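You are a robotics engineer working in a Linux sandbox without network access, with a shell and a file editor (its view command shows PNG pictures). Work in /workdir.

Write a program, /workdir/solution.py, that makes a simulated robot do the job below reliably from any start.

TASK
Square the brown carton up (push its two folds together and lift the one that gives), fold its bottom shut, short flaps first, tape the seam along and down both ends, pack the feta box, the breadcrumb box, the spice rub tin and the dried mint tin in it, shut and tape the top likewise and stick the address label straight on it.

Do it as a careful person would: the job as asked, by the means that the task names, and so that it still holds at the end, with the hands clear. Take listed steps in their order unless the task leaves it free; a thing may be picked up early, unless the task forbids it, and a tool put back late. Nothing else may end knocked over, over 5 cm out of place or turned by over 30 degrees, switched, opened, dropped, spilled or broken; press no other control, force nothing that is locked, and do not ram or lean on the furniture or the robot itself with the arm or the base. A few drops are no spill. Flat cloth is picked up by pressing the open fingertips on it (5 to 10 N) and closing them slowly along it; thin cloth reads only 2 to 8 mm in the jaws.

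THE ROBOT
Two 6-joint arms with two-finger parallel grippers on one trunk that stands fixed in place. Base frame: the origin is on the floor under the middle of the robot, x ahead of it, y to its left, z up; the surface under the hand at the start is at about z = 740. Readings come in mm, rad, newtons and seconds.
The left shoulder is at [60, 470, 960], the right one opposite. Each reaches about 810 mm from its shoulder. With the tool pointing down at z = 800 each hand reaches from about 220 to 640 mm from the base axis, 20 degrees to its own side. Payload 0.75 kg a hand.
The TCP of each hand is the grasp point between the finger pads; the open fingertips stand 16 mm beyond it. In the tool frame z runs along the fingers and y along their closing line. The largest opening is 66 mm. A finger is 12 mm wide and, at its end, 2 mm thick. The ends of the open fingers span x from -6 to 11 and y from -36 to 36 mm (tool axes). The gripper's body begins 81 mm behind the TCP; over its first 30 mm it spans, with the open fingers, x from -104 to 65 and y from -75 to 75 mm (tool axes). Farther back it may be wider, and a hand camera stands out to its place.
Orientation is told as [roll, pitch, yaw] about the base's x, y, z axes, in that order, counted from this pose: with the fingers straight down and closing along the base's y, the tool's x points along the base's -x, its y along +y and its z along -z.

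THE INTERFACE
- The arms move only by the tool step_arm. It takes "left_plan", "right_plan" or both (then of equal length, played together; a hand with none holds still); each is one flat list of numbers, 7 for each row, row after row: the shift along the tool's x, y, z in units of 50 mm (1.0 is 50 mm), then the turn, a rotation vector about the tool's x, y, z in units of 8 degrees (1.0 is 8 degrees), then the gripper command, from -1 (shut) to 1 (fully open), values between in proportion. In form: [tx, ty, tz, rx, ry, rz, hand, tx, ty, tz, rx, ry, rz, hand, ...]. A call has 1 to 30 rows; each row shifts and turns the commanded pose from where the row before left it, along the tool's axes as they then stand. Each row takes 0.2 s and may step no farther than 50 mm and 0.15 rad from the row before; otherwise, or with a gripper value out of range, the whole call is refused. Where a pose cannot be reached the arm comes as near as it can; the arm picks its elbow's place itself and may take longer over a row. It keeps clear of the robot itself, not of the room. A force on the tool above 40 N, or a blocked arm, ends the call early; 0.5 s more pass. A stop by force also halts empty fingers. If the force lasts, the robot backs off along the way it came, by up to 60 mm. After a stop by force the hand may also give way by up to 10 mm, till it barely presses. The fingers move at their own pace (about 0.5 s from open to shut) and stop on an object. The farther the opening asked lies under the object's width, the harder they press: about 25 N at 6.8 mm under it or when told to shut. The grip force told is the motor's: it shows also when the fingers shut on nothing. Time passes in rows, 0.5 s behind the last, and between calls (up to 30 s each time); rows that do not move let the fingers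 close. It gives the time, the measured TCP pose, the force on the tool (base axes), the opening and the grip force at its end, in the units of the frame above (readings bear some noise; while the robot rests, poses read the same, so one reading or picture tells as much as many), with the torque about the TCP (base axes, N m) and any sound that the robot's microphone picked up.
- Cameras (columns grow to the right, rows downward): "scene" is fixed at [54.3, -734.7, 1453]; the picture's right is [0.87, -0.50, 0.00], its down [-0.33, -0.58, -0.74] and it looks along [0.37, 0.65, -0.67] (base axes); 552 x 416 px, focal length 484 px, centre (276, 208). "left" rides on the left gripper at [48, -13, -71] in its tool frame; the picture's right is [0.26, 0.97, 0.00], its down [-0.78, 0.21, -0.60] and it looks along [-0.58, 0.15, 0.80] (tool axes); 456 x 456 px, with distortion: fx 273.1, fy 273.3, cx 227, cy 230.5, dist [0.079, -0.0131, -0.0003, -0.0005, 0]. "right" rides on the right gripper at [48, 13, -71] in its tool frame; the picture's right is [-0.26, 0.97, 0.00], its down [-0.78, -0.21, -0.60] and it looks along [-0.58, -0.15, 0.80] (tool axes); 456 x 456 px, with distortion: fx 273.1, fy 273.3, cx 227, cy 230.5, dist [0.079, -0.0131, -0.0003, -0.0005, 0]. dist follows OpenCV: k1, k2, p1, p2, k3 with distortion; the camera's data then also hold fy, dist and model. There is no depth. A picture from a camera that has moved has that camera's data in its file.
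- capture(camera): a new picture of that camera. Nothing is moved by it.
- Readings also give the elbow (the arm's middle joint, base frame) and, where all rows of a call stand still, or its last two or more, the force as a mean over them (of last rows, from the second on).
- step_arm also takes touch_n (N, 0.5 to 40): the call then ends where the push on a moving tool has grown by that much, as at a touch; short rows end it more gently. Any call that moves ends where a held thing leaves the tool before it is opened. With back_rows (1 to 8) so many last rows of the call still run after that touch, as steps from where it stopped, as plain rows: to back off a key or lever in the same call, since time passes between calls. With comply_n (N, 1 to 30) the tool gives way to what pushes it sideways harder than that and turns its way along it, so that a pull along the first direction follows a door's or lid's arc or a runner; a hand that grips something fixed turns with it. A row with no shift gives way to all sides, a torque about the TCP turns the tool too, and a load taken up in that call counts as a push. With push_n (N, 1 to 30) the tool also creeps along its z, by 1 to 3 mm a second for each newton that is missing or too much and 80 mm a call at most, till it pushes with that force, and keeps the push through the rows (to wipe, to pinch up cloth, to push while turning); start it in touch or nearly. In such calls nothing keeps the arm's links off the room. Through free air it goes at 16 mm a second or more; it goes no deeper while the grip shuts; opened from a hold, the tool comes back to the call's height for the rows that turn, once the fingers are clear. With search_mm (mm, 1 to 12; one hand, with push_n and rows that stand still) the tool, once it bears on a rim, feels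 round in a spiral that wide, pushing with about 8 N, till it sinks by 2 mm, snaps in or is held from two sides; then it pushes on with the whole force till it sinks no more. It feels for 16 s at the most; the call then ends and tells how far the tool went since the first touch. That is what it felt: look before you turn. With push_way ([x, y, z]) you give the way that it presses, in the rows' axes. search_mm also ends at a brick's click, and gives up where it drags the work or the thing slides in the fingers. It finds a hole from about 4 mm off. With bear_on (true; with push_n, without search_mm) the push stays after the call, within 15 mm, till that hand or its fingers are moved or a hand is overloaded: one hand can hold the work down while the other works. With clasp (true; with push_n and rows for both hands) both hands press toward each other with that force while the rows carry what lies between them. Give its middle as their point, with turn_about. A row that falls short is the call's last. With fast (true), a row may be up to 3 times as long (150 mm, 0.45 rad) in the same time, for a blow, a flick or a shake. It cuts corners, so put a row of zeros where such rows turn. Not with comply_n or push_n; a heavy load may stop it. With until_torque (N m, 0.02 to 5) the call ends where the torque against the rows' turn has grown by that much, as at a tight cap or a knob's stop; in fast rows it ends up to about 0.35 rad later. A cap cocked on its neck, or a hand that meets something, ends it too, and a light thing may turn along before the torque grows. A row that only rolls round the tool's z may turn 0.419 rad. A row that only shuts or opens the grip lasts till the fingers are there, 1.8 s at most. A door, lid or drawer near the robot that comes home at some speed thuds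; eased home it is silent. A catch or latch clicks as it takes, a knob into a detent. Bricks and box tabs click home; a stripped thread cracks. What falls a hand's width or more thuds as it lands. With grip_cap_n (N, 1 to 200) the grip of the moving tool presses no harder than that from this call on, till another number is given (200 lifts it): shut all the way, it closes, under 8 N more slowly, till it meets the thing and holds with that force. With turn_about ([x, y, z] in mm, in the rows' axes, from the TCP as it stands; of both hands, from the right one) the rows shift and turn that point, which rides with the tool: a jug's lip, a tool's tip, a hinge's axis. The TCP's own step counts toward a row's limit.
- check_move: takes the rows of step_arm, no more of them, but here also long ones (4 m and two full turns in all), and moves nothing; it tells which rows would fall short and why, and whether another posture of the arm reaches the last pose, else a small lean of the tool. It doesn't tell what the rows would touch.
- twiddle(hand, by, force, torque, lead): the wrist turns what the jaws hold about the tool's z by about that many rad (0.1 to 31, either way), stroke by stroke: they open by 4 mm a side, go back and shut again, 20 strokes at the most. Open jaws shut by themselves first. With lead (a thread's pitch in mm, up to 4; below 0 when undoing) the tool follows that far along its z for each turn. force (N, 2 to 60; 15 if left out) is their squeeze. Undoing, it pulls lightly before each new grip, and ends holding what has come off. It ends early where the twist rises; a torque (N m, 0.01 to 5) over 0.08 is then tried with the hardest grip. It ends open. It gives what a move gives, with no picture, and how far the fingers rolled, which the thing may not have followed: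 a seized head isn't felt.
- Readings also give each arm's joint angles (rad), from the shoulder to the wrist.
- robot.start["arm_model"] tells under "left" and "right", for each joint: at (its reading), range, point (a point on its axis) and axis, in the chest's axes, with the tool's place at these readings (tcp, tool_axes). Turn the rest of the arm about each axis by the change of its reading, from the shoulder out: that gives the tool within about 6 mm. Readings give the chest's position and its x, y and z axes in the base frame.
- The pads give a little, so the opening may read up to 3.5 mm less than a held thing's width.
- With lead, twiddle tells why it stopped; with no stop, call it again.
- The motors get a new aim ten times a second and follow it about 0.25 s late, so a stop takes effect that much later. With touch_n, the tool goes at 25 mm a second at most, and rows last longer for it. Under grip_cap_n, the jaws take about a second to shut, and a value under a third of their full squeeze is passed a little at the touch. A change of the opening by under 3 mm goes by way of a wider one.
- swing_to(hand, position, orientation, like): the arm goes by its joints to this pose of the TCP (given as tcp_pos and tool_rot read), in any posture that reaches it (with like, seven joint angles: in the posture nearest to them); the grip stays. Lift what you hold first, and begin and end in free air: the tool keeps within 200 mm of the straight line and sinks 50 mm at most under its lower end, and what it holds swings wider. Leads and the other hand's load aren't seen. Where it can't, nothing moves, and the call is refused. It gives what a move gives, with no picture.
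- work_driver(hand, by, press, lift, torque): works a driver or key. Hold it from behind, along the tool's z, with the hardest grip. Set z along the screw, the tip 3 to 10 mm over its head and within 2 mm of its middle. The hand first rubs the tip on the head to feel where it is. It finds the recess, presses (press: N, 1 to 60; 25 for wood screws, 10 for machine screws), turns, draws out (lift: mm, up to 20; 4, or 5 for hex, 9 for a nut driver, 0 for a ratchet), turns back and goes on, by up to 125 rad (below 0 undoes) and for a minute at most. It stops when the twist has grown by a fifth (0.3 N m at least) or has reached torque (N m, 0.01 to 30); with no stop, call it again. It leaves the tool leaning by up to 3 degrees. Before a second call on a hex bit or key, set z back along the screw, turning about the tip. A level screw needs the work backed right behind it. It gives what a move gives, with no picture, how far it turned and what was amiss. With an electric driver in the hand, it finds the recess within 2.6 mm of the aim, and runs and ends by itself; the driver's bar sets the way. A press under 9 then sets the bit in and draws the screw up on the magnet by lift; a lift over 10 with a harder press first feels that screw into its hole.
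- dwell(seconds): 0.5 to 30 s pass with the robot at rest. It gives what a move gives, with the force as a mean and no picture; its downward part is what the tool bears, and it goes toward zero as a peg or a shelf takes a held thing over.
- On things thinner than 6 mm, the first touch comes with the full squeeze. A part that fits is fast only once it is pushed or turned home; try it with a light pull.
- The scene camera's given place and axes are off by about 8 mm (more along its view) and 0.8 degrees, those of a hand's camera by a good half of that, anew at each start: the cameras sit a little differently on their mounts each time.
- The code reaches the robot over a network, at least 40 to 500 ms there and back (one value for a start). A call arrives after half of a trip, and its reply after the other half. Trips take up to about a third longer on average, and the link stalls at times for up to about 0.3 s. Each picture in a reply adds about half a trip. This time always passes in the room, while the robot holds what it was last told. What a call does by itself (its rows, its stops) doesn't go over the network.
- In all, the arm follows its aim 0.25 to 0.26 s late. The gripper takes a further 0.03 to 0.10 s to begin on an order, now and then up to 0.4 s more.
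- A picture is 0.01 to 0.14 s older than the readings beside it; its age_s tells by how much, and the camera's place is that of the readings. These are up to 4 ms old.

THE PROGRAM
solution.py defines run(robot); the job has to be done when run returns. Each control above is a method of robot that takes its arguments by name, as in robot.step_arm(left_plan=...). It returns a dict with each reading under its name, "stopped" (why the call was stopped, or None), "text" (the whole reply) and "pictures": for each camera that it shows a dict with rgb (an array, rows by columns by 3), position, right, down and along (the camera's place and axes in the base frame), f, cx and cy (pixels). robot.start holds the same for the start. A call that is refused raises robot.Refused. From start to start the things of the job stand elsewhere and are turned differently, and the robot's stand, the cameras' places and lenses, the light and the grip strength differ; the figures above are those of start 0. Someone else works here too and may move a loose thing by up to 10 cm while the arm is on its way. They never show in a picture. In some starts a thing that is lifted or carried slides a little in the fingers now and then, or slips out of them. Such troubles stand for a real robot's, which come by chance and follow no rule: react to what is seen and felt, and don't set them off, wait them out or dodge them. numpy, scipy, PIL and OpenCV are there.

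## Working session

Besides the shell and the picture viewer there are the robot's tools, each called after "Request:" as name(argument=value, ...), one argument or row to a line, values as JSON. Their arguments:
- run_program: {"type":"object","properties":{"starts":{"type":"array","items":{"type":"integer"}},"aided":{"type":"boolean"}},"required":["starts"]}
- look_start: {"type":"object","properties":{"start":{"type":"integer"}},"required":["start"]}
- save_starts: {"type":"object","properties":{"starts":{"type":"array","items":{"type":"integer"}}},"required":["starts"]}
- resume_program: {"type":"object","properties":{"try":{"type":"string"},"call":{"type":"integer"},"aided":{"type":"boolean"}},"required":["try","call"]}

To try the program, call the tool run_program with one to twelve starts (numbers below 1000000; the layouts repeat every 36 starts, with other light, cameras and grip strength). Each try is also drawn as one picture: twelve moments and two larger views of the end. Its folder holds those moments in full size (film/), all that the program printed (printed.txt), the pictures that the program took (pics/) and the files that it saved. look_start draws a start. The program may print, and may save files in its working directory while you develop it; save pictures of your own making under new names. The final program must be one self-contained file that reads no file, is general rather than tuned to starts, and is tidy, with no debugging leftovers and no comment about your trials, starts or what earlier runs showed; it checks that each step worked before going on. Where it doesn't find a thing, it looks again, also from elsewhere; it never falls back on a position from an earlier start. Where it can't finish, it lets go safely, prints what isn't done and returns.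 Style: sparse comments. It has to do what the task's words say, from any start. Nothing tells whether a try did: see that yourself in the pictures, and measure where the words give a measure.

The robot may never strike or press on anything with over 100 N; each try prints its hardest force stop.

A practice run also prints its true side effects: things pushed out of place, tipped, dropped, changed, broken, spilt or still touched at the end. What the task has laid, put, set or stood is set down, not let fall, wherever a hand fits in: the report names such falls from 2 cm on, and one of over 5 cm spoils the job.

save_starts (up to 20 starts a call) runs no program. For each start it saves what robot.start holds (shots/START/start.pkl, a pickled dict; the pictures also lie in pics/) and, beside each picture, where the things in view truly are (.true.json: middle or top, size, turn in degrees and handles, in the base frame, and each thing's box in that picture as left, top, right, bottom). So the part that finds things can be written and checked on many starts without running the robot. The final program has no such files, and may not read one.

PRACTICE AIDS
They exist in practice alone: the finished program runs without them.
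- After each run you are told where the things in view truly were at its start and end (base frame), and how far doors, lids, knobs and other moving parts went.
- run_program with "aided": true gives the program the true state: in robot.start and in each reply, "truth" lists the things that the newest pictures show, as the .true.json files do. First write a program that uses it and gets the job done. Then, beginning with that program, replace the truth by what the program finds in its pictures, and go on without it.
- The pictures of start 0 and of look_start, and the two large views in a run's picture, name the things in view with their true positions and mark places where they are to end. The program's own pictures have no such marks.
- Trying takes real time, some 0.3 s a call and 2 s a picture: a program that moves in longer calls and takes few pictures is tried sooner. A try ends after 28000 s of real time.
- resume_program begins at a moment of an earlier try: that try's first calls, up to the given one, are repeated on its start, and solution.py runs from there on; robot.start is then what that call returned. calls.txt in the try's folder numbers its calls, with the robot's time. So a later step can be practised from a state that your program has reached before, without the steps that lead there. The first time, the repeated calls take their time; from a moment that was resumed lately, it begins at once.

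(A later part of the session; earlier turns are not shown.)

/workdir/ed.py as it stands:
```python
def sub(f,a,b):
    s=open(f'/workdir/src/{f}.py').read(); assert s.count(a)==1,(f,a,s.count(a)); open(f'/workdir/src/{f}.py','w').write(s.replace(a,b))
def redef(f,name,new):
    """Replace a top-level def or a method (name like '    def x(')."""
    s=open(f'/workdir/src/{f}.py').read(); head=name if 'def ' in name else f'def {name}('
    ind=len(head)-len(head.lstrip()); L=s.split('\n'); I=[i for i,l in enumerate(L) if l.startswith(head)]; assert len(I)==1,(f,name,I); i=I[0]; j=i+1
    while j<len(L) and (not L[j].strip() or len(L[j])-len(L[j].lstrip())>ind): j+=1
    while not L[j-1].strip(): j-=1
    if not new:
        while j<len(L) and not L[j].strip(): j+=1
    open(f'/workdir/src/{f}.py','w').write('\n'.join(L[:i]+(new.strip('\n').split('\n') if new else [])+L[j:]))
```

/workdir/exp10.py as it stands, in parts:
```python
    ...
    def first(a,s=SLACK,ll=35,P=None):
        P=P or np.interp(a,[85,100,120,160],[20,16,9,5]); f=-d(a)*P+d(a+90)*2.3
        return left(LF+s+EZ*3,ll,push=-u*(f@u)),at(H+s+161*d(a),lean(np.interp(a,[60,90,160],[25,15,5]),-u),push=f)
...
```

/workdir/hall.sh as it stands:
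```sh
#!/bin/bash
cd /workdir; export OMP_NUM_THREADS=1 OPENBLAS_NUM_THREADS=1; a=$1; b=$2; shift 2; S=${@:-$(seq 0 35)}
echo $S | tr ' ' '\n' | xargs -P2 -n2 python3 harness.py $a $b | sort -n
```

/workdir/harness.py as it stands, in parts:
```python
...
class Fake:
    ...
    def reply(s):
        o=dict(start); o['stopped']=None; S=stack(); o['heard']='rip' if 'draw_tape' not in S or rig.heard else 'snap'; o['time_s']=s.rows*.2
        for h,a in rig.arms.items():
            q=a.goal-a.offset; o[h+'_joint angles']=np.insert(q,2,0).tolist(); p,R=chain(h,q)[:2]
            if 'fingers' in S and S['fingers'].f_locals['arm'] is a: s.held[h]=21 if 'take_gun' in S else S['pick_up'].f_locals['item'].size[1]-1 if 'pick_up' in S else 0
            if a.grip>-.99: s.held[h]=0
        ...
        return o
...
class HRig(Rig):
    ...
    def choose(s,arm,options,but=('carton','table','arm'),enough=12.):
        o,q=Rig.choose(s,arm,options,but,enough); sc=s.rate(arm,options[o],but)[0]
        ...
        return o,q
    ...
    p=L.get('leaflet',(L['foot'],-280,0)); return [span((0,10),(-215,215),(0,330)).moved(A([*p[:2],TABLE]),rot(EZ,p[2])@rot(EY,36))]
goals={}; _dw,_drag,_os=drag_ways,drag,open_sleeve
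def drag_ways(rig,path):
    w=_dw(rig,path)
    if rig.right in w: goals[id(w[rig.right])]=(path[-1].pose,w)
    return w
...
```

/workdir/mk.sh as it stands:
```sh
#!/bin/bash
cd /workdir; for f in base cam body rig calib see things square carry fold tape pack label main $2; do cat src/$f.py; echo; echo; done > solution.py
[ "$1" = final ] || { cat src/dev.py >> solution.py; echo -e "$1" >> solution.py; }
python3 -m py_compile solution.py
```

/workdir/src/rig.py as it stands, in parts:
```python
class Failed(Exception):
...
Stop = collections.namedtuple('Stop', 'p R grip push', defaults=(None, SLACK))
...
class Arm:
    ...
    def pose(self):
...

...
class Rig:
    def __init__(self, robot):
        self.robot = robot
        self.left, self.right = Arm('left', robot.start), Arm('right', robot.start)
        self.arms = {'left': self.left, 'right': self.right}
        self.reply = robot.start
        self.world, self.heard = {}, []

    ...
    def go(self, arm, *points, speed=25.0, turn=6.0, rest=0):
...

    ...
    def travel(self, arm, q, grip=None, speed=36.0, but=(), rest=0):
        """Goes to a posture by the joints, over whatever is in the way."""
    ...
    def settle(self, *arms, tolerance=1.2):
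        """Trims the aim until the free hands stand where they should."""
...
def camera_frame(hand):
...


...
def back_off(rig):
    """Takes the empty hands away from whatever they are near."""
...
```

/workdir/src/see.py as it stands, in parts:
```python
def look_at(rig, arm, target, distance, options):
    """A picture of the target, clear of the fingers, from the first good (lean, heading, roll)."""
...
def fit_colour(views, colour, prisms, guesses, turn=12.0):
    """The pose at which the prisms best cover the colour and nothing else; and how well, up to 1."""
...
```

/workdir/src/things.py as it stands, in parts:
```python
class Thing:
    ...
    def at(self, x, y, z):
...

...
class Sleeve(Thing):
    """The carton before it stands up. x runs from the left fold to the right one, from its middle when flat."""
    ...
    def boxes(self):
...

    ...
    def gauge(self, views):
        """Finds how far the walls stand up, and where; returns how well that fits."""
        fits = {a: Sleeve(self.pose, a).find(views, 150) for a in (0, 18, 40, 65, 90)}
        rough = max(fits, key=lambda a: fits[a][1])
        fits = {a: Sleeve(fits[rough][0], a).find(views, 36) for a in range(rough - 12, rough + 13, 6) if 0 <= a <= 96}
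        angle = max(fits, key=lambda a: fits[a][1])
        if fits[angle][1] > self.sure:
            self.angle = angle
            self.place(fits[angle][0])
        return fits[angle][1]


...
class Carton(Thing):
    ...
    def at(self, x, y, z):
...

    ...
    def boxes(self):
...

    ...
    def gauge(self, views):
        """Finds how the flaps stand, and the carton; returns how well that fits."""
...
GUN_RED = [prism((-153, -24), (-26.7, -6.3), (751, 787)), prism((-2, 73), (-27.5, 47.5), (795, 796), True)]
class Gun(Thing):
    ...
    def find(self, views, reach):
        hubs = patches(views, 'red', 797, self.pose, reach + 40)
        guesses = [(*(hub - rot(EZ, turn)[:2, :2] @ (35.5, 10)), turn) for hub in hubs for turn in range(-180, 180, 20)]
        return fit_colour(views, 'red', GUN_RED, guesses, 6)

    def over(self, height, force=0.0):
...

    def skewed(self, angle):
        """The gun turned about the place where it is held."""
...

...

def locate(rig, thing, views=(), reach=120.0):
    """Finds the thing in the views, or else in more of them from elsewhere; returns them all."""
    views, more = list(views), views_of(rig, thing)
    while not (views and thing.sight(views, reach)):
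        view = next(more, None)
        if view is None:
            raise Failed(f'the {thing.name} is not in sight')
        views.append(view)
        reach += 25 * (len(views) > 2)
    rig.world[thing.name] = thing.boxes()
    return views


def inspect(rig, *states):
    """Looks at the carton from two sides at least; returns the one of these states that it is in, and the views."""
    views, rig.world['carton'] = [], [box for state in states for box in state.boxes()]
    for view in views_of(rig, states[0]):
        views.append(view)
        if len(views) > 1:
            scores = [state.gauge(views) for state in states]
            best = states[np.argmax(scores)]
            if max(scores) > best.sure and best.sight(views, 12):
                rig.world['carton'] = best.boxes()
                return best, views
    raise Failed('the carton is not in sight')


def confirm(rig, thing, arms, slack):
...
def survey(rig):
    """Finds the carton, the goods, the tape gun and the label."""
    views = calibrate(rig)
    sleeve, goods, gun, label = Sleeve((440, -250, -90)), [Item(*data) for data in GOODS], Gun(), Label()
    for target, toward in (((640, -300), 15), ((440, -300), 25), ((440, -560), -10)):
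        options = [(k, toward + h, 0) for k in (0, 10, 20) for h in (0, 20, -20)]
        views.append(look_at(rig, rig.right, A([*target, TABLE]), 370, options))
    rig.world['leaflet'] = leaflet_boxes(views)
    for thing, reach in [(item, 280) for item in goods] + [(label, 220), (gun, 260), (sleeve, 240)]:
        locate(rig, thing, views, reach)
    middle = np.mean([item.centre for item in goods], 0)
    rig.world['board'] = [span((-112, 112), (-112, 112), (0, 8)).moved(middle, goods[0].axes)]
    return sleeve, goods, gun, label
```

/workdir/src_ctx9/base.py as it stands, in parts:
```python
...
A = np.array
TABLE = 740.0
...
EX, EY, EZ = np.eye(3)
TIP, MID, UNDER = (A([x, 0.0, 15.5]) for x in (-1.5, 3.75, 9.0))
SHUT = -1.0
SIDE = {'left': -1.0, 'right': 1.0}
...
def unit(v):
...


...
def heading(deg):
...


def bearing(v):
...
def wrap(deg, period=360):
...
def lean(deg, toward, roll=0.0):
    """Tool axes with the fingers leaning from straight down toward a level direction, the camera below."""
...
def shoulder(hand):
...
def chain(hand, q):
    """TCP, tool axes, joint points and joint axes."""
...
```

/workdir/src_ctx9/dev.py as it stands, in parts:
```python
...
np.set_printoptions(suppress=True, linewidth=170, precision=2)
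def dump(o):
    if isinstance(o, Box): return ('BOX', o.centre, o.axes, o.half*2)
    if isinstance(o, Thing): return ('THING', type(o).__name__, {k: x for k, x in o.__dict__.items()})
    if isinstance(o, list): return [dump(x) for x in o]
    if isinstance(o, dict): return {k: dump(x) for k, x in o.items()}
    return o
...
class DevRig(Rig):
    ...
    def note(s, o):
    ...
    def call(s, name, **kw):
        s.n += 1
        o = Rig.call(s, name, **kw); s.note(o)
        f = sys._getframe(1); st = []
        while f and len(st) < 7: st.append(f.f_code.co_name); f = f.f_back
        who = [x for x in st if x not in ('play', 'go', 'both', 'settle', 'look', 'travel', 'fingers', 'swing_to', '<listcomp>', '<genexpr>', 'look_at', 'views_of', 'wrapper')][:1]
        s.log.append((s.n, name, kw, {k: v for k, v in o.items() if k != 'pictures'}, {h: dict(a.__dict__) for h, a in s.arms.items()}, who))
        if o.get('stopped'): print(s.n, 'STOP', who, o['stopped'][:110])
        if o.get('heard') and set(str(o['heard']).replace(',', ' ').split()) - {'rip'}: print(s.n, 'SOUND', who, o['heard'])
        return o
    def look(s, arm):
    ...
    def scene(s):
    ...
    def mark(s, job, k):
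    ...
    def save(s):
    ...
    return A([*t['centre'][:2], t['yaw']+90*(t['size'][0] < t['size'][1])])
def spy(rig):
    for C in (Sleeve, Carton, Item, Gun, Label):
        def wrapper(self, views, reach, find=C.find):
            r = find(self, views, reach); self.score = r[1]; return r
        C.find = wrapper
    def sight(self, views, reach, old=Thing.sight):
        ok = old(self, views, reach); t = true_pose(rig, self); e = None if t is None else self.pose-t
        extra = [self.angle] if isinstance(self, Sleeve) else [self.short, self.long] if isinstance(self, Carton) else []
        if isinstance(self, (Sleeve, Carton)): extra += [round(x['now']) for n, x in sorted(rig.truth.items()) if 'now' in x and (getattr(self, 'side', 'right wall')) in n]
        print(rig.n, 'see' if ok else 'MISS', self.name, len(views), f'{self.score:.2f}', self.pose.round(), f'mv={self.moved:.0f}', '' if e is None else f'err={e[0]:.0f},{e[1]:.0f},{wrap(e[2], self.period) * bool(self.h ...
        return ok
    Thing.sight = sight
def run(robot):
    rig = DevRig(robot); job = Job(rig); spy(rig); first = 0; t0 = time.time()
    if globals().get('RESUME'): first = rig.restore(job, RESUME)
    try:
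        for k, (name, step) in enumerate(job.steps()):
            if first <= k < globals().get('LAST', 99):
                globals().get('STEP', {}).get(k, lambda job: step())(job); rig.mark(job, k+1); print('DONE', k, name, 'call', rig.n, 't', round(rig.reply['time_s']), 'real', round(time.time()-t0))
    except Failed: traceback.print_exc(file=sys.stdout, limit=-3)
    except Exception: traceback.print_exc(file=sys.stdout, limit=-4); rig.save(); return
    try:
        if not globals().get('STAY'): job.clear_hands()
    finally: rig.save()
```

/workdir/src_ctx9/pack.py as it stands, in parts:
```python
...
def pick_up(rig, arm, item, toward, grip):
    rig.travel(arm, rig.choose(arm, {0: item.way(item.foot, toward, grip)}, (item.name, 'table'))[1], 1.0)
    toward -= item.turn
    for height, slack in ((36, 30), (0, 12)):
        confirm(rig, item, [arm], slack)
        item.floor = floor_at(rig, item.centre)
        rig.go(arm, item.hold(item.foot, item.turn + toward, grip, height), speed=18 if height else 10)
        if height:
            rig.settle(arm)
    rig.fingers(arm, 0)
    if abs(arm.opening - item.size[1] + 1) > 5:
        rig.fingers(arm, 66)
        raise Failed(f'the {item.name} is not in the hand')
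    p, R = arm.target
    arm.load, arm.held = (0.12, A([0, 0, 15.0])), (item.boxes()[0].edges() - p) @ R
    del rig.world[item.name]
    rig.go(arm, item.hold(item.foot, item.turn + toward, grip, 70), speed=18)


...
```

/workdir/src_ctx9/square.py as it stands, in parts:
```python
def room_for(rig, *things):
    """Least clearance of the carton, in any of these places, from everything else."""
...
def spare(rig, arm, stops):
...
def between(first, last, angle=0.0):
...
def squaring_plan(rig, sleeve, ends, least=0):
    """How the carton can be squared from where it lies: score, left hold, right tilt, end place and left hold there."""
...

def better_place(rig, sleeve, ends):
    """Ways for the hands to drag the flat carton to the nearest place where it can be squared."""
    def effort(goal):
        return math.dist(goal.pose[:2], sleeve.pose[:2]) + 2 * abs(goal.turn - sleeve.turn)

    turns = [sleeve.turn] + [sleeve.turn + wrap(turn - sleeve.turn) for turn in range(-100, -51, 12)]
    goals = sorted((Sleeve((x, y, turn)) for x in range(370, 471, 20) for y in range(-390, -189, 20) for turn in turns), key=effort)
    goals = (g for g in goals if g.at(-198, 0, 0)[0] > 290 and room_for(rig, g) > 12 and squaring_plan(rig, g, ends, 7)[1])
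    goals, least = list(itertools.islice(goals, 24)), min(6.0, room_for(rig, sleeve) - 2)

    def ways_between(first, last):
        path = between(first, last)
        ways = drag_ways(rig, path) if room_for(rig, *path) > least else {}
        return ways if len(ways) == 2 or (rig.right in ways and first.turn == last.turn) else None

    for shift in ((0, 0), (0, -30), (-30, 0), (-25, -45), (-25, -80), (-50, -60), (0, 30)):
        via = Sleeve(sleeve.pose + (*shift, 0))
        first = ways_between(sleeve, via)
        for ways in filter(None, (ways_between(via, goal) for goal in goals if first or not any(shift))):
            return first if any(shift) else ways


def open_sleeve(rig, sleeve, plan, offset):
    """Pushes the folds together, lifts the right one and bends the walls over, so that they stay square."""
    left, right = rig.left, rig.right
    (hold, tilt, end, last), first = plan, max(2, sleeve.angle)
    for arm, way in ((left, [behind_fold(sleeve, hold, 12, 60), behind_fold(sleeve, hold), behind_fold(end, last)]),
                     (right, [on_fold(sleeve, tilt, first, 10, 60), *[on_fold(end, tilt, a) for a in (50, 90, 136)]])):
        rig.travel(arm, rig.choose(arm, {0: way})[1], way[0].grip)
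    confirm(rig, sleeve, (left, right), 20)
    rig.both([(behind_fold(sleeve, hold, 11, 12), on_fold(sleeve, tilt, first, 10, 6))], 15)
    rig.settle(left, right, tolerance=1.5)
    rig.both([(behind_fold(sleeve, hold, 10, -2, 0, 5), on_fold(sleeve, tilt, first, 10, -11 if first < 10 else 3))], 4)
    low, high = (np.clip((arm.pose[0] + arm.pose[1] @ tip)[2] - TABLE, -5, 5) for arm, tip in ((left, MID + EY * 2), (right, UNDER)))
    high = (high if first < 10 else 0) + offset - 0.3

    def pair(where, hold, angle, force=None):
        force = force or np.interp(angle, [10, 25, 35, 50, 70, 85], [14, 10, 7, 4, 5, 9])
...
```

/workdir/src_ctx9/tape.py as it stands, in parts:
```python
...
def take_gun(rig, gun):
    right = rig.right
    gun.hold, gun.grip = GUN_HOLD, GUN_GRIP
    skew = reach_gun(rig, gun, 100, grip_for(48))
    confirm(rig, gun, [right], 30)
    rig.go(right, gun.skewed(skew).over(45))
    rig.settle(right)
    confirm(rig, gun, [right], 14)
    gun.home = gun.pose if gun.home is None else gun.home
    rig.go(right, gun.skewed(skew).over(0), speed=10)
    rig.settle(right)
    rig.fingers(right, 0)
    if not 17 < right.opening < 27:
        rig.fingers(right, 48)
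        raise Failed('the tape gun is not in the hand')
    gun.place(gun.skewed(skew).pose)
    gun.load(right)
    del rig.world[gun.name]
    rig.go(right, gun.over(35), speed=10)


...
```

View /workdir/v/a.png

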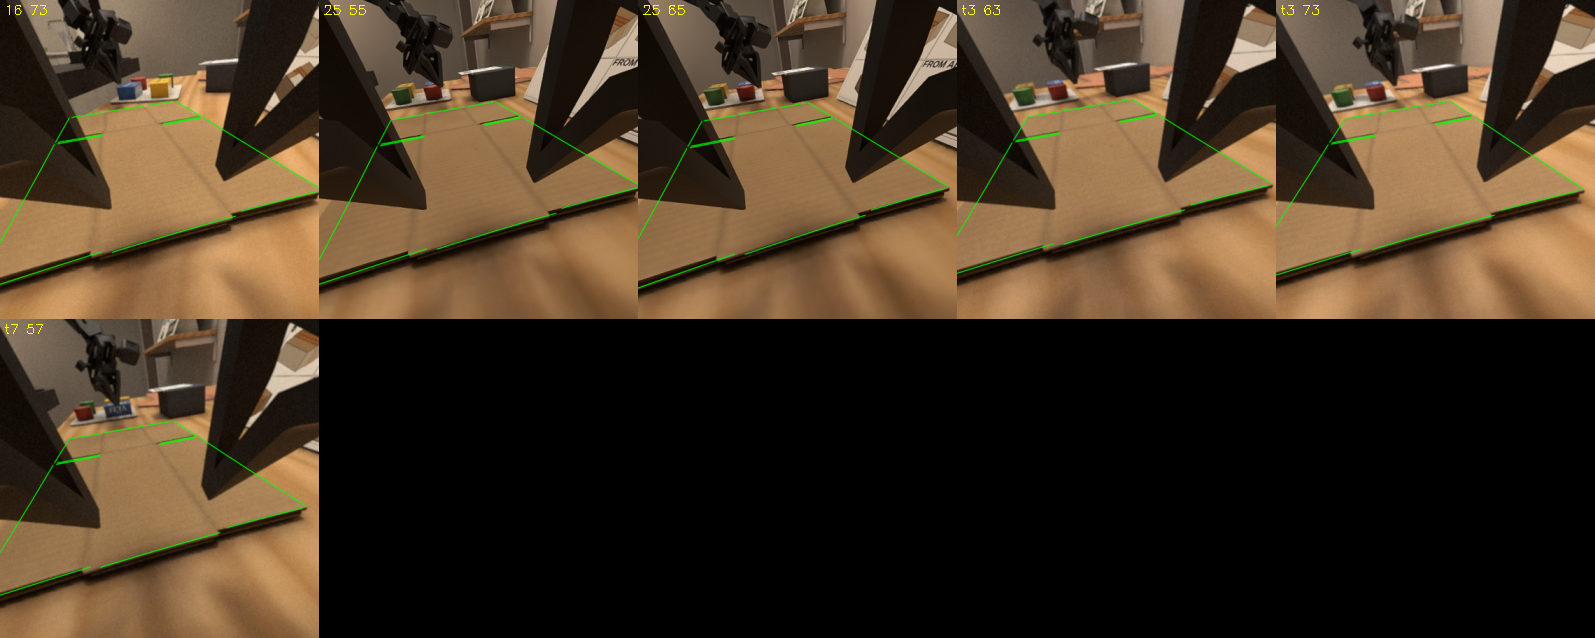

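```bash
cd /workdir; python3 - <<'EOF'
from ed import *
redef('see','look_at','''
def point_camera(rig, arm, target, distance, options, slant=0.24):
    """Gets the target into the picture, clear of the fingers, from the first good (lean, heading, roll)."""
    sight = camera_frame(arm.hand)[0] + unit([-slant, -0.25 * slant * SIDE[arm.hand], 0.96]) * distance
    poses = {(k, h, roll): lean(k, heading(h), roll) for k, h, roll in options}
    ways = {option: [Stop(target - R @ sight, R, 1.0)] * 2 for option, R in poses.items()}
    rig.travel(arm, rig.choose(arm, ways, (), enough=12)[1], 1.0, speed=42, rest=1)
''')
redef('things','views_of','''
def lookouts(rig, thing):
    """Takes the free hands to one place after another from which they see the thing."""
    near, far = sorted(rig.arms.values(), key=lambda arm: math.dist(shoulder(arm.hand), thing.centre))
    looks = [(near, 0, 0, 0), (far, 0, 0, 0), (near, 50, 0, 0), (near, -50, 0, 0),
             (near, 0, 0, 150), (near, 0, 0, -150), (near, 0, 120, 0), (far, 25, -100, 0)]
    for arm, swing, x, y in looks:
        target = thing.centre + A([x, y, thing.height])
        toward = bearing(target - shoulder(arm.hand)) + swing
        options = [(k, toward + h, 0) for k in (12, 20, 4, 27, 34, 41, 48, -4) for h in (0, 20, -20)]
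        if arm.load is None:
            with contextlib.suppress(NoRoom):
                point_camera(rig, arm, target, min(440, 260 + 1.4 * thing.half), options)
                yield arm
''')
redef('things','locate','''
def locate(rig, thing, views=(), reach=120.0):
    """Finds the thing in the views, or else in more of them from elsewhere."""
    views, more = list(views), lookouts(rig, thing)
    while not (views and thing.sight(views, reach)):
        arm = next(more, None)
        if arm is None:
            raise Failed(f'the {thing.name} is not in sight')
        views.append(rig.look(arm))
        reach += 25 * (len(views) > 2)
    rig.world[thing.name] = thing.boxes()
''')
redef('things','inspect','''
def inspect(rig, *states):
    """Looks at the carton from two sides at least; returns the one of these states that it is in, and the views."""
    rig.world['carton'] = states[0].boxes()
    views, more = [], lookouts(rig, states[0])
    for arms in itertools.chain([set(itertools.islice(more, 2))], ([arm] for arm in more)):
        views += [rig.look(arm) for arm in rig.arms.values() if arm in arms]
        scores = [state.gauge(views) for state in states]
        best = states[np.argmax(scores)]
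        if len(views) > 1 and max(scores) > best.sure and best.sight(views, 12):
            rig.world['carton'] = best.boxes()
            return best, views
    raise Failed('the carton is not in sight')
''')
redef('things','confirm','''
def confirm(rig, thing, arm, slack):
    """A last look before the hand closes in."""
    if thing.sight([rig.look(arm)], 130):
        rig.world[thing.name] = thing.boxes()
        if thing.moved > slack:
            raise Failed(f'the {thing.name} has been moved')
    elif thing.name not in rig.hidden:
        back_off(rig)
        locate(rig, thing)
        if thing.moved < 15:
            rig.hidden.add(thing.name)
        raise Failed(f'the {thing.name} did not show from close by')
''')
sub('rig',"self.world, self.heard = {}, []","self.world, self.heard, self.hidden = {}, [], set()")
sub('things',"        views.append(look_at(rig, rig.right, A([*target, TABLE]), 370, options))","        point_camera(rig, rig.right, A([*target, TABLE]), 370, options, 0.335)\n        views.append(rig.look(rig.right))")
sub('things','''        angle = max(fits, key=lambda a: fits[a][1])
        if fits[angle][1] > self.sure:''','''        angle = max(fits, key=lambda a: fits[a][1])
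        angle = 90 if angle > 80 and 90 in fits else angle
        if fits[angle][1] > self.sure:''')
sub('things',"        return fit_colour(views, 'red', GUN_RED, guesses, 6)","        return fit_colour(views, 'red', GUN_RED, [self.pose] + guesses, 6)")
sub('square',"    confirm(rig, sleeve, (left, right), 20)","    confirm(rig, Sleeve(sleeve.pose, sleeve.angle), right, 25)")
sub('tape','''    confirm(rig, gun, [right], 30)
    rig.go(right, gun.skewed(skew).over(45))
    rig.settle(right)
    confirm(rig, gun, [right], 14)''','''    confirm(rig, gun, right, 30)
    rig.go(right, gun.skewed(skew).over(55))
    rig.settle(right)
    confirm(rig, gun, right, 14)''')
sub('pack',"confirm(rig, item, [arm], slack)","confirm(rig, item, arm, slack)")

redef('square','drag_ways','''
def press_way(rig, arm, path, spots):
    """A way for the hand to press on one of the spots of the flat carton while it follows the path; or None."""
    tools = [(k, -65, roll) for k in (35, 40) for roll in (0, -90)] if arm is rig.left else [(0, 20, 0), (20, 20, 0)]
    for (k, h, roll), spot in itertools.product(tools, spots):
        presses = [at(s.at(*spot, 10), lean(k, heading(h), roll), SHUT, -EZ * 10, UNDER) for s in path]
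        way = [Stop(presses[0].p + EZ * 45, presses[0].R, SHUT), *presses]
        if spare(rig, arm, way) > 5:
            return way
''')
redef('square','better_place','''
def better_place(rig, sleeve, ends):
    """Ways for the hands to drag the flat carton to a place where it can be squared, or nearer to one."""
    def effort(first, last):
        return math.dist(first.pose[:2], last.pose[:2]) + 2 * abs(first.turn - last.turn)

    def ways_to(goal, spots):
        path, ways = between(sleeve, goal), {}
        for arm in spots if room_for(rig, *path) > least else ():
            ways[arm] = press_way(rig, arm, path, spots[arm])
            if not ways[arm]:
                return None
        return ways

    turns = [sleeve.turn] + [sleeve.turn + wrap(turn - sleeve.turn) for turn in range(-100, -51, 12)]
    goals = [Sleeve((x, y, turn)) for x in range(370, 471, 20) for y in range(-390, -189, 20) for turn in turns]
    goals = (g for g in sorted(goals, key=lambda g: effort(sleeve, g))
             if g.at(-198, 0, 0)[0] > 290 and room_for(rig, g) > 12 and squaring_plan(rig, g, ends, 7)[1])
    goals, least = list(itertools.islice(goals, 24)), min(6.0, room_for(rig, sleeve) - 2)
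    two = {rig.left: [(x, y) for x in (-160, -100) for y in (-70, 0, 70, -105, 105)], rig.right: [(140, 40), (140, -40), (60, -60)]}
    moves = [(goal, two) for goal in goals]
    steps = []
    for way, length in itertools.product(range(0, 360, 15), (20, 40, 65, 90)):
        ahead, goal = heading(way - sleeve.turn)[:2], Sleeve(sleeve.pose + heading(way) * length)
        steps += [(goal, two), (goal, {rig.right: [ahead / np.abs(ahead / (170, 108)).max()]})]
    for turn in (-24, -16, -8, 8, 16, 24):
        goal = Sleeve((*(sleeve.at(-130, 0, 0) + 130 * heading(sleeve.turn + turn))[:2], sleeve.turn + turn))
        steps.append((goal, {rig.right: [(170, 0)]}))
    if goals:
        moves += sorted(steps, key=lambda step: min(effort(step[0], goal) for goal in goals))
    return next(filter(None, (ways_to(*move) for move in moves if move[0].pose[0] > 330)), None)
''')
EOF
sed -i 's/^goals={}; _dw,_drag,_os=drag_ways,drag,open_sleeve/goals={}; _dw,_drag,_os=press_way,drag,open_sleeve/; s/^def drag_ways(rig,path):/def press_way(rig,arm,path,spots):/; s/^    w=_dw(rig,path)/    w=_dw(rig,arm,path,spots)/; s/^    if rig.right in w: goals\[id(w\[rig.right\])\]=(path\[-1\].pose,w)/    if w: goals[id(w)]=(path[-1].pose,w)/; s/'"'look_at','views_of'"'/'"'point_camera','lookouts'"'/' harness.py; sed -i "s/'look_at', 'views_of'/'point_camera', 'lookouts'/" src/dev.py; time ./hall.sh 0 10
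```

```text
0 ok t=1028 p=75 cpu=12 drag2[-13 -16  18] (29,35)/25>[ 340 -150](44,20) set_down:r=2 pin_aside:l:lim=-1
1 ok t=1033 p=76 cpu=8 (35,35)/25>[ 340 -150](44,20) set_down:r=2 pin_aside:l:lim=-1
2 ok t=1033 p=75 cpu=12 drag2[-78 -28  16] (35,35)/25>[ 315 -175](50,20) set_down:r=2 lay_label:l=1 pin_aside:l:lim=-1
3 ok t=1047 p=78 cpu=10 drag2[  4 -19  25] (35,35)/25>[405 -95](44,5) set_down:r=2 pin_aside:l:lim=-1
4 ok t=1051 p=78 cpu=10 drag2[-10 -27   0] (29,35)/25>[405 -95](44,5) set_down:r=2 pin_aside:l:lim=-1
5 ok t=1025 p=76 cpu=7 (29,20)/25>[405 -95](44,5) set_down:r=2 pin_aside:l:lim=-1
6 ok t=1034 p=76 cpu=8 (35,20)/25>[ 340 -150](44,20) set_down:r=2 pin_aside:l:lim=-1
7 ok t=1036 p=76 cpu=7 (35,20)/25>[405 -95](44,5) set_down:r=2 pin_aside:l:lim=-1
8 ok t=1034 p=75 cpu=9 drag2[-9  2 16] (40,35)/25>[405 -95](44,5) set_down:r=2 set_down:r=2 pin_aside:l:lim=-1
9 ok t=1033 p=75 cpu=11 drag2[ 1 -3 12] (29,20)/25>[ 340 -150](44,20) set_down:r=4 pin_aside:l:lim=-1
10 ok t=1024 p=75 cpu=9 drag2[ 24 -14   0] (29,20)/25>[405 -95](44,5) set_down:r=-1 pin_aside:l:lim=-1
11 ok t=1046 p=77 cpu=12 drag2[-23 -87   0] drag2[-50  -5 -60] (35,20)/25>[ 315 -175](44,5) set_down:r=4 open_sleeve:l:board=2 pin_aside:l:lim=-1
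12 ok t=1040 p=78 cpu=9 drag2[-43   7   0] (29,35)/25>[405 -95](44,5) set_down:r=2 pin_aside:l:lim=-1
13 ok t=1036 p=76 cpu=7 (35,35)/25>[405 -95](44,5) set_down:r=2 pin_aside:l:lim=-1
14 ok t=1021 p=75 cpu=10 drag2[ -6 -43   0] (29,20)/25>[405 -95](44,5) set_down:r=-1 lay_label:l=2 pin_aside:l:lim=-1
15 ok t=1024 p=75 cpu=10 drag2[-51 -25  15] (35,35)/25>[ 315 -175](44,5) set_down:r=4 open_sleeve:l:board=2 pin_aside:l:lim=-1
16 ok t=1047 p=77 cpu=19 drag2[-46 -46   0] drag2[ 1  4 20] (29,35)/25>[ 315 -175](44,5) set_down:r=2 pin_aside:l:lim=-1
17 ok t=1053 p=78 cpu=9 drag2[ 8 -5 11] (35,35)/25>[405 -95](44,5) set_down:r=2 pin_aside:l:lim=-1
18 ok t=1029 p=75 cpu=13 drag1[-17  63   0] (35,20)/25>[ 375 -135](44,5) set_down:r=4 take_label:l=-1 pin_aside:l:lim=-1 take_label:hands=-3 lay_label:hands=1
19 ok t=1033 p=76 cpu=8 (40,35)/25>[ 405 -122](50,5) set_down:r=2 pin_aside:l:lim=-1
20 ok t=1037 p=76 cpu=7 (35,35)/25>[405 -95](44,5) set_down:r=2 pin_aside:l:lim=-1
21 ok t=1041 p=76 cpu=7 (35,35)/25>[ 340 -150](44,20) set_down:r=2 pin_aside:l:lim=-1
22 ok t=1035 p=76 cpu=7 (35,20)/25>[405 -95](44,5) set_down:r=2 pin_aside:l:lim=-1
23 ok t=1052 p=76 cpu=7 (35,20)/25>[405 -95](44,5) set_down:r=2 pin_aside:l:lim=-1
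24 ok t=1035 p=76 cpu=7 (35,35)/25>[ 340 -150](44,20) set_down:r=2 pin_aside:l:lim=-1
25 ok t=1029 p=76 cpu=7 (35,35)/25>[405 -95](44,5) set_down:r=2 pin_aside:l:lim=-1
26 ok t=1034 p=75 cpu=11 drag1[-17  63   0] (35,20)/25>[ 375 -135](44,5) set_down:r=2 set_down:r=2 lay_label:l=1 pin_aside:l:lim=-1
27 ok t=1039 p=76 cpu=7 (29,20)/25>[405 -95](44,5) set_down:r=2 pin_aside:l:lim=-1
28 ok t=1014 p=75 cpu=10 drag2[-28 -22   0] (29,35)/25>[ 375 -135](44,5) set_down:r=2 set_down:r=2 pin_aside:l:lim=-1
29 ok t=1014 p=74 cpu=11 drag1[-87 -23   0] drag1[-17  10   0] (35,35)/25>[ 315 -175](44,5) clasp_and_turn:r=4 set_down:r=4 set_down:r=4 pin_aside:l:lim=-4
30 ok t=1022 p=75 cpu=10 drag2[-42 -45   0] (29,35)/25>[ 375 -135](44,5) set_down:r=-1 pin_aside:l:lim=-1
31 ok t=1051 p=76 cpu=7 (35,20)/25>[ 340 -150](44,20) set_down:r=2 pin_aside:l:lim=-1
32 ok t=1028 p=76 cpu=7 (35,20)/25>[405 -95](44,5) set_down:r=2 pin_aside:l:lim=-1
33 ok t=1024 p=76 cpu=7 (35,35)/25>[ 340 -150](44,20) set_down:r=2 pin_aside:l:lim=-1
34 ok t=1051 p=75 cpu=10 drag2[-21 -76   0] (29,35)/25>[ 375 -135](44,5) set_down:r=2 open_sleeve:l:board=3 pin_aside:l:lim=-1
35 ok t=1046 p=75 cpu=11 drag2[ -7 -40   3] (29,35)/25>[ 340 -150](44,20) open_sleeve:l:board=3 pin_aside:l:lim=-1
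real	2m57.748s
user	5m41.774s
sys	0m0.976s
```

```bash
cd /workdir; python3 - <<'EOF'
from ed import *
sub('dev',"        print(rig.n, 'see' if ok else 'MISS'","        note(rig.n, 'see' if ok else 'MISS'")
sub('dev',"def dump(o):","""def note(*a):
    with open('notes.txt', 'a') as f: print(*a, file=f)
_print = print
def print(*a, file=None):
    if file: return _print(*a, file=file)
    _print(*a); note(*a)
def dump(o):""")
sub('dev',"rig.mark(job, k+1); print('DONE', k, name, 'call', rig.n, 't', round(rig.reply['time_s']), 'real', round(time.time()-t0))","rig.scene(); rig.mark(job, k+1); print(f\"D{k}@{rig.n}/{rig.reply['time_s']:.0f}s\"); rig.save()")
sub('dev',"def spy(rig):","""def spy(rig):
    def back(rig, old=back_off):
        note(rig.n, 'back_off'); rig.scene(); old(rig)
    globals()['back_off'] = back""")
sub('dev',"    except Failed: traceback.print_exc(file=sys.stdout, limit=-3)","    except Failed as e: print(rig.n, 'FAILED', e, [f.name for f in traceback.extract_tb(e.__traceback__)][2:])")
sub('dev',"        if o.get('stopped'): print(s.n, 'STOP', who, o['stopped'][:110])","        if o.get('stopped'): print(s.n, 'STOP', who, o['stopped'][:70])")
EOF
./mk.sh 'LAST=10'
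```

```text
(no output)
```

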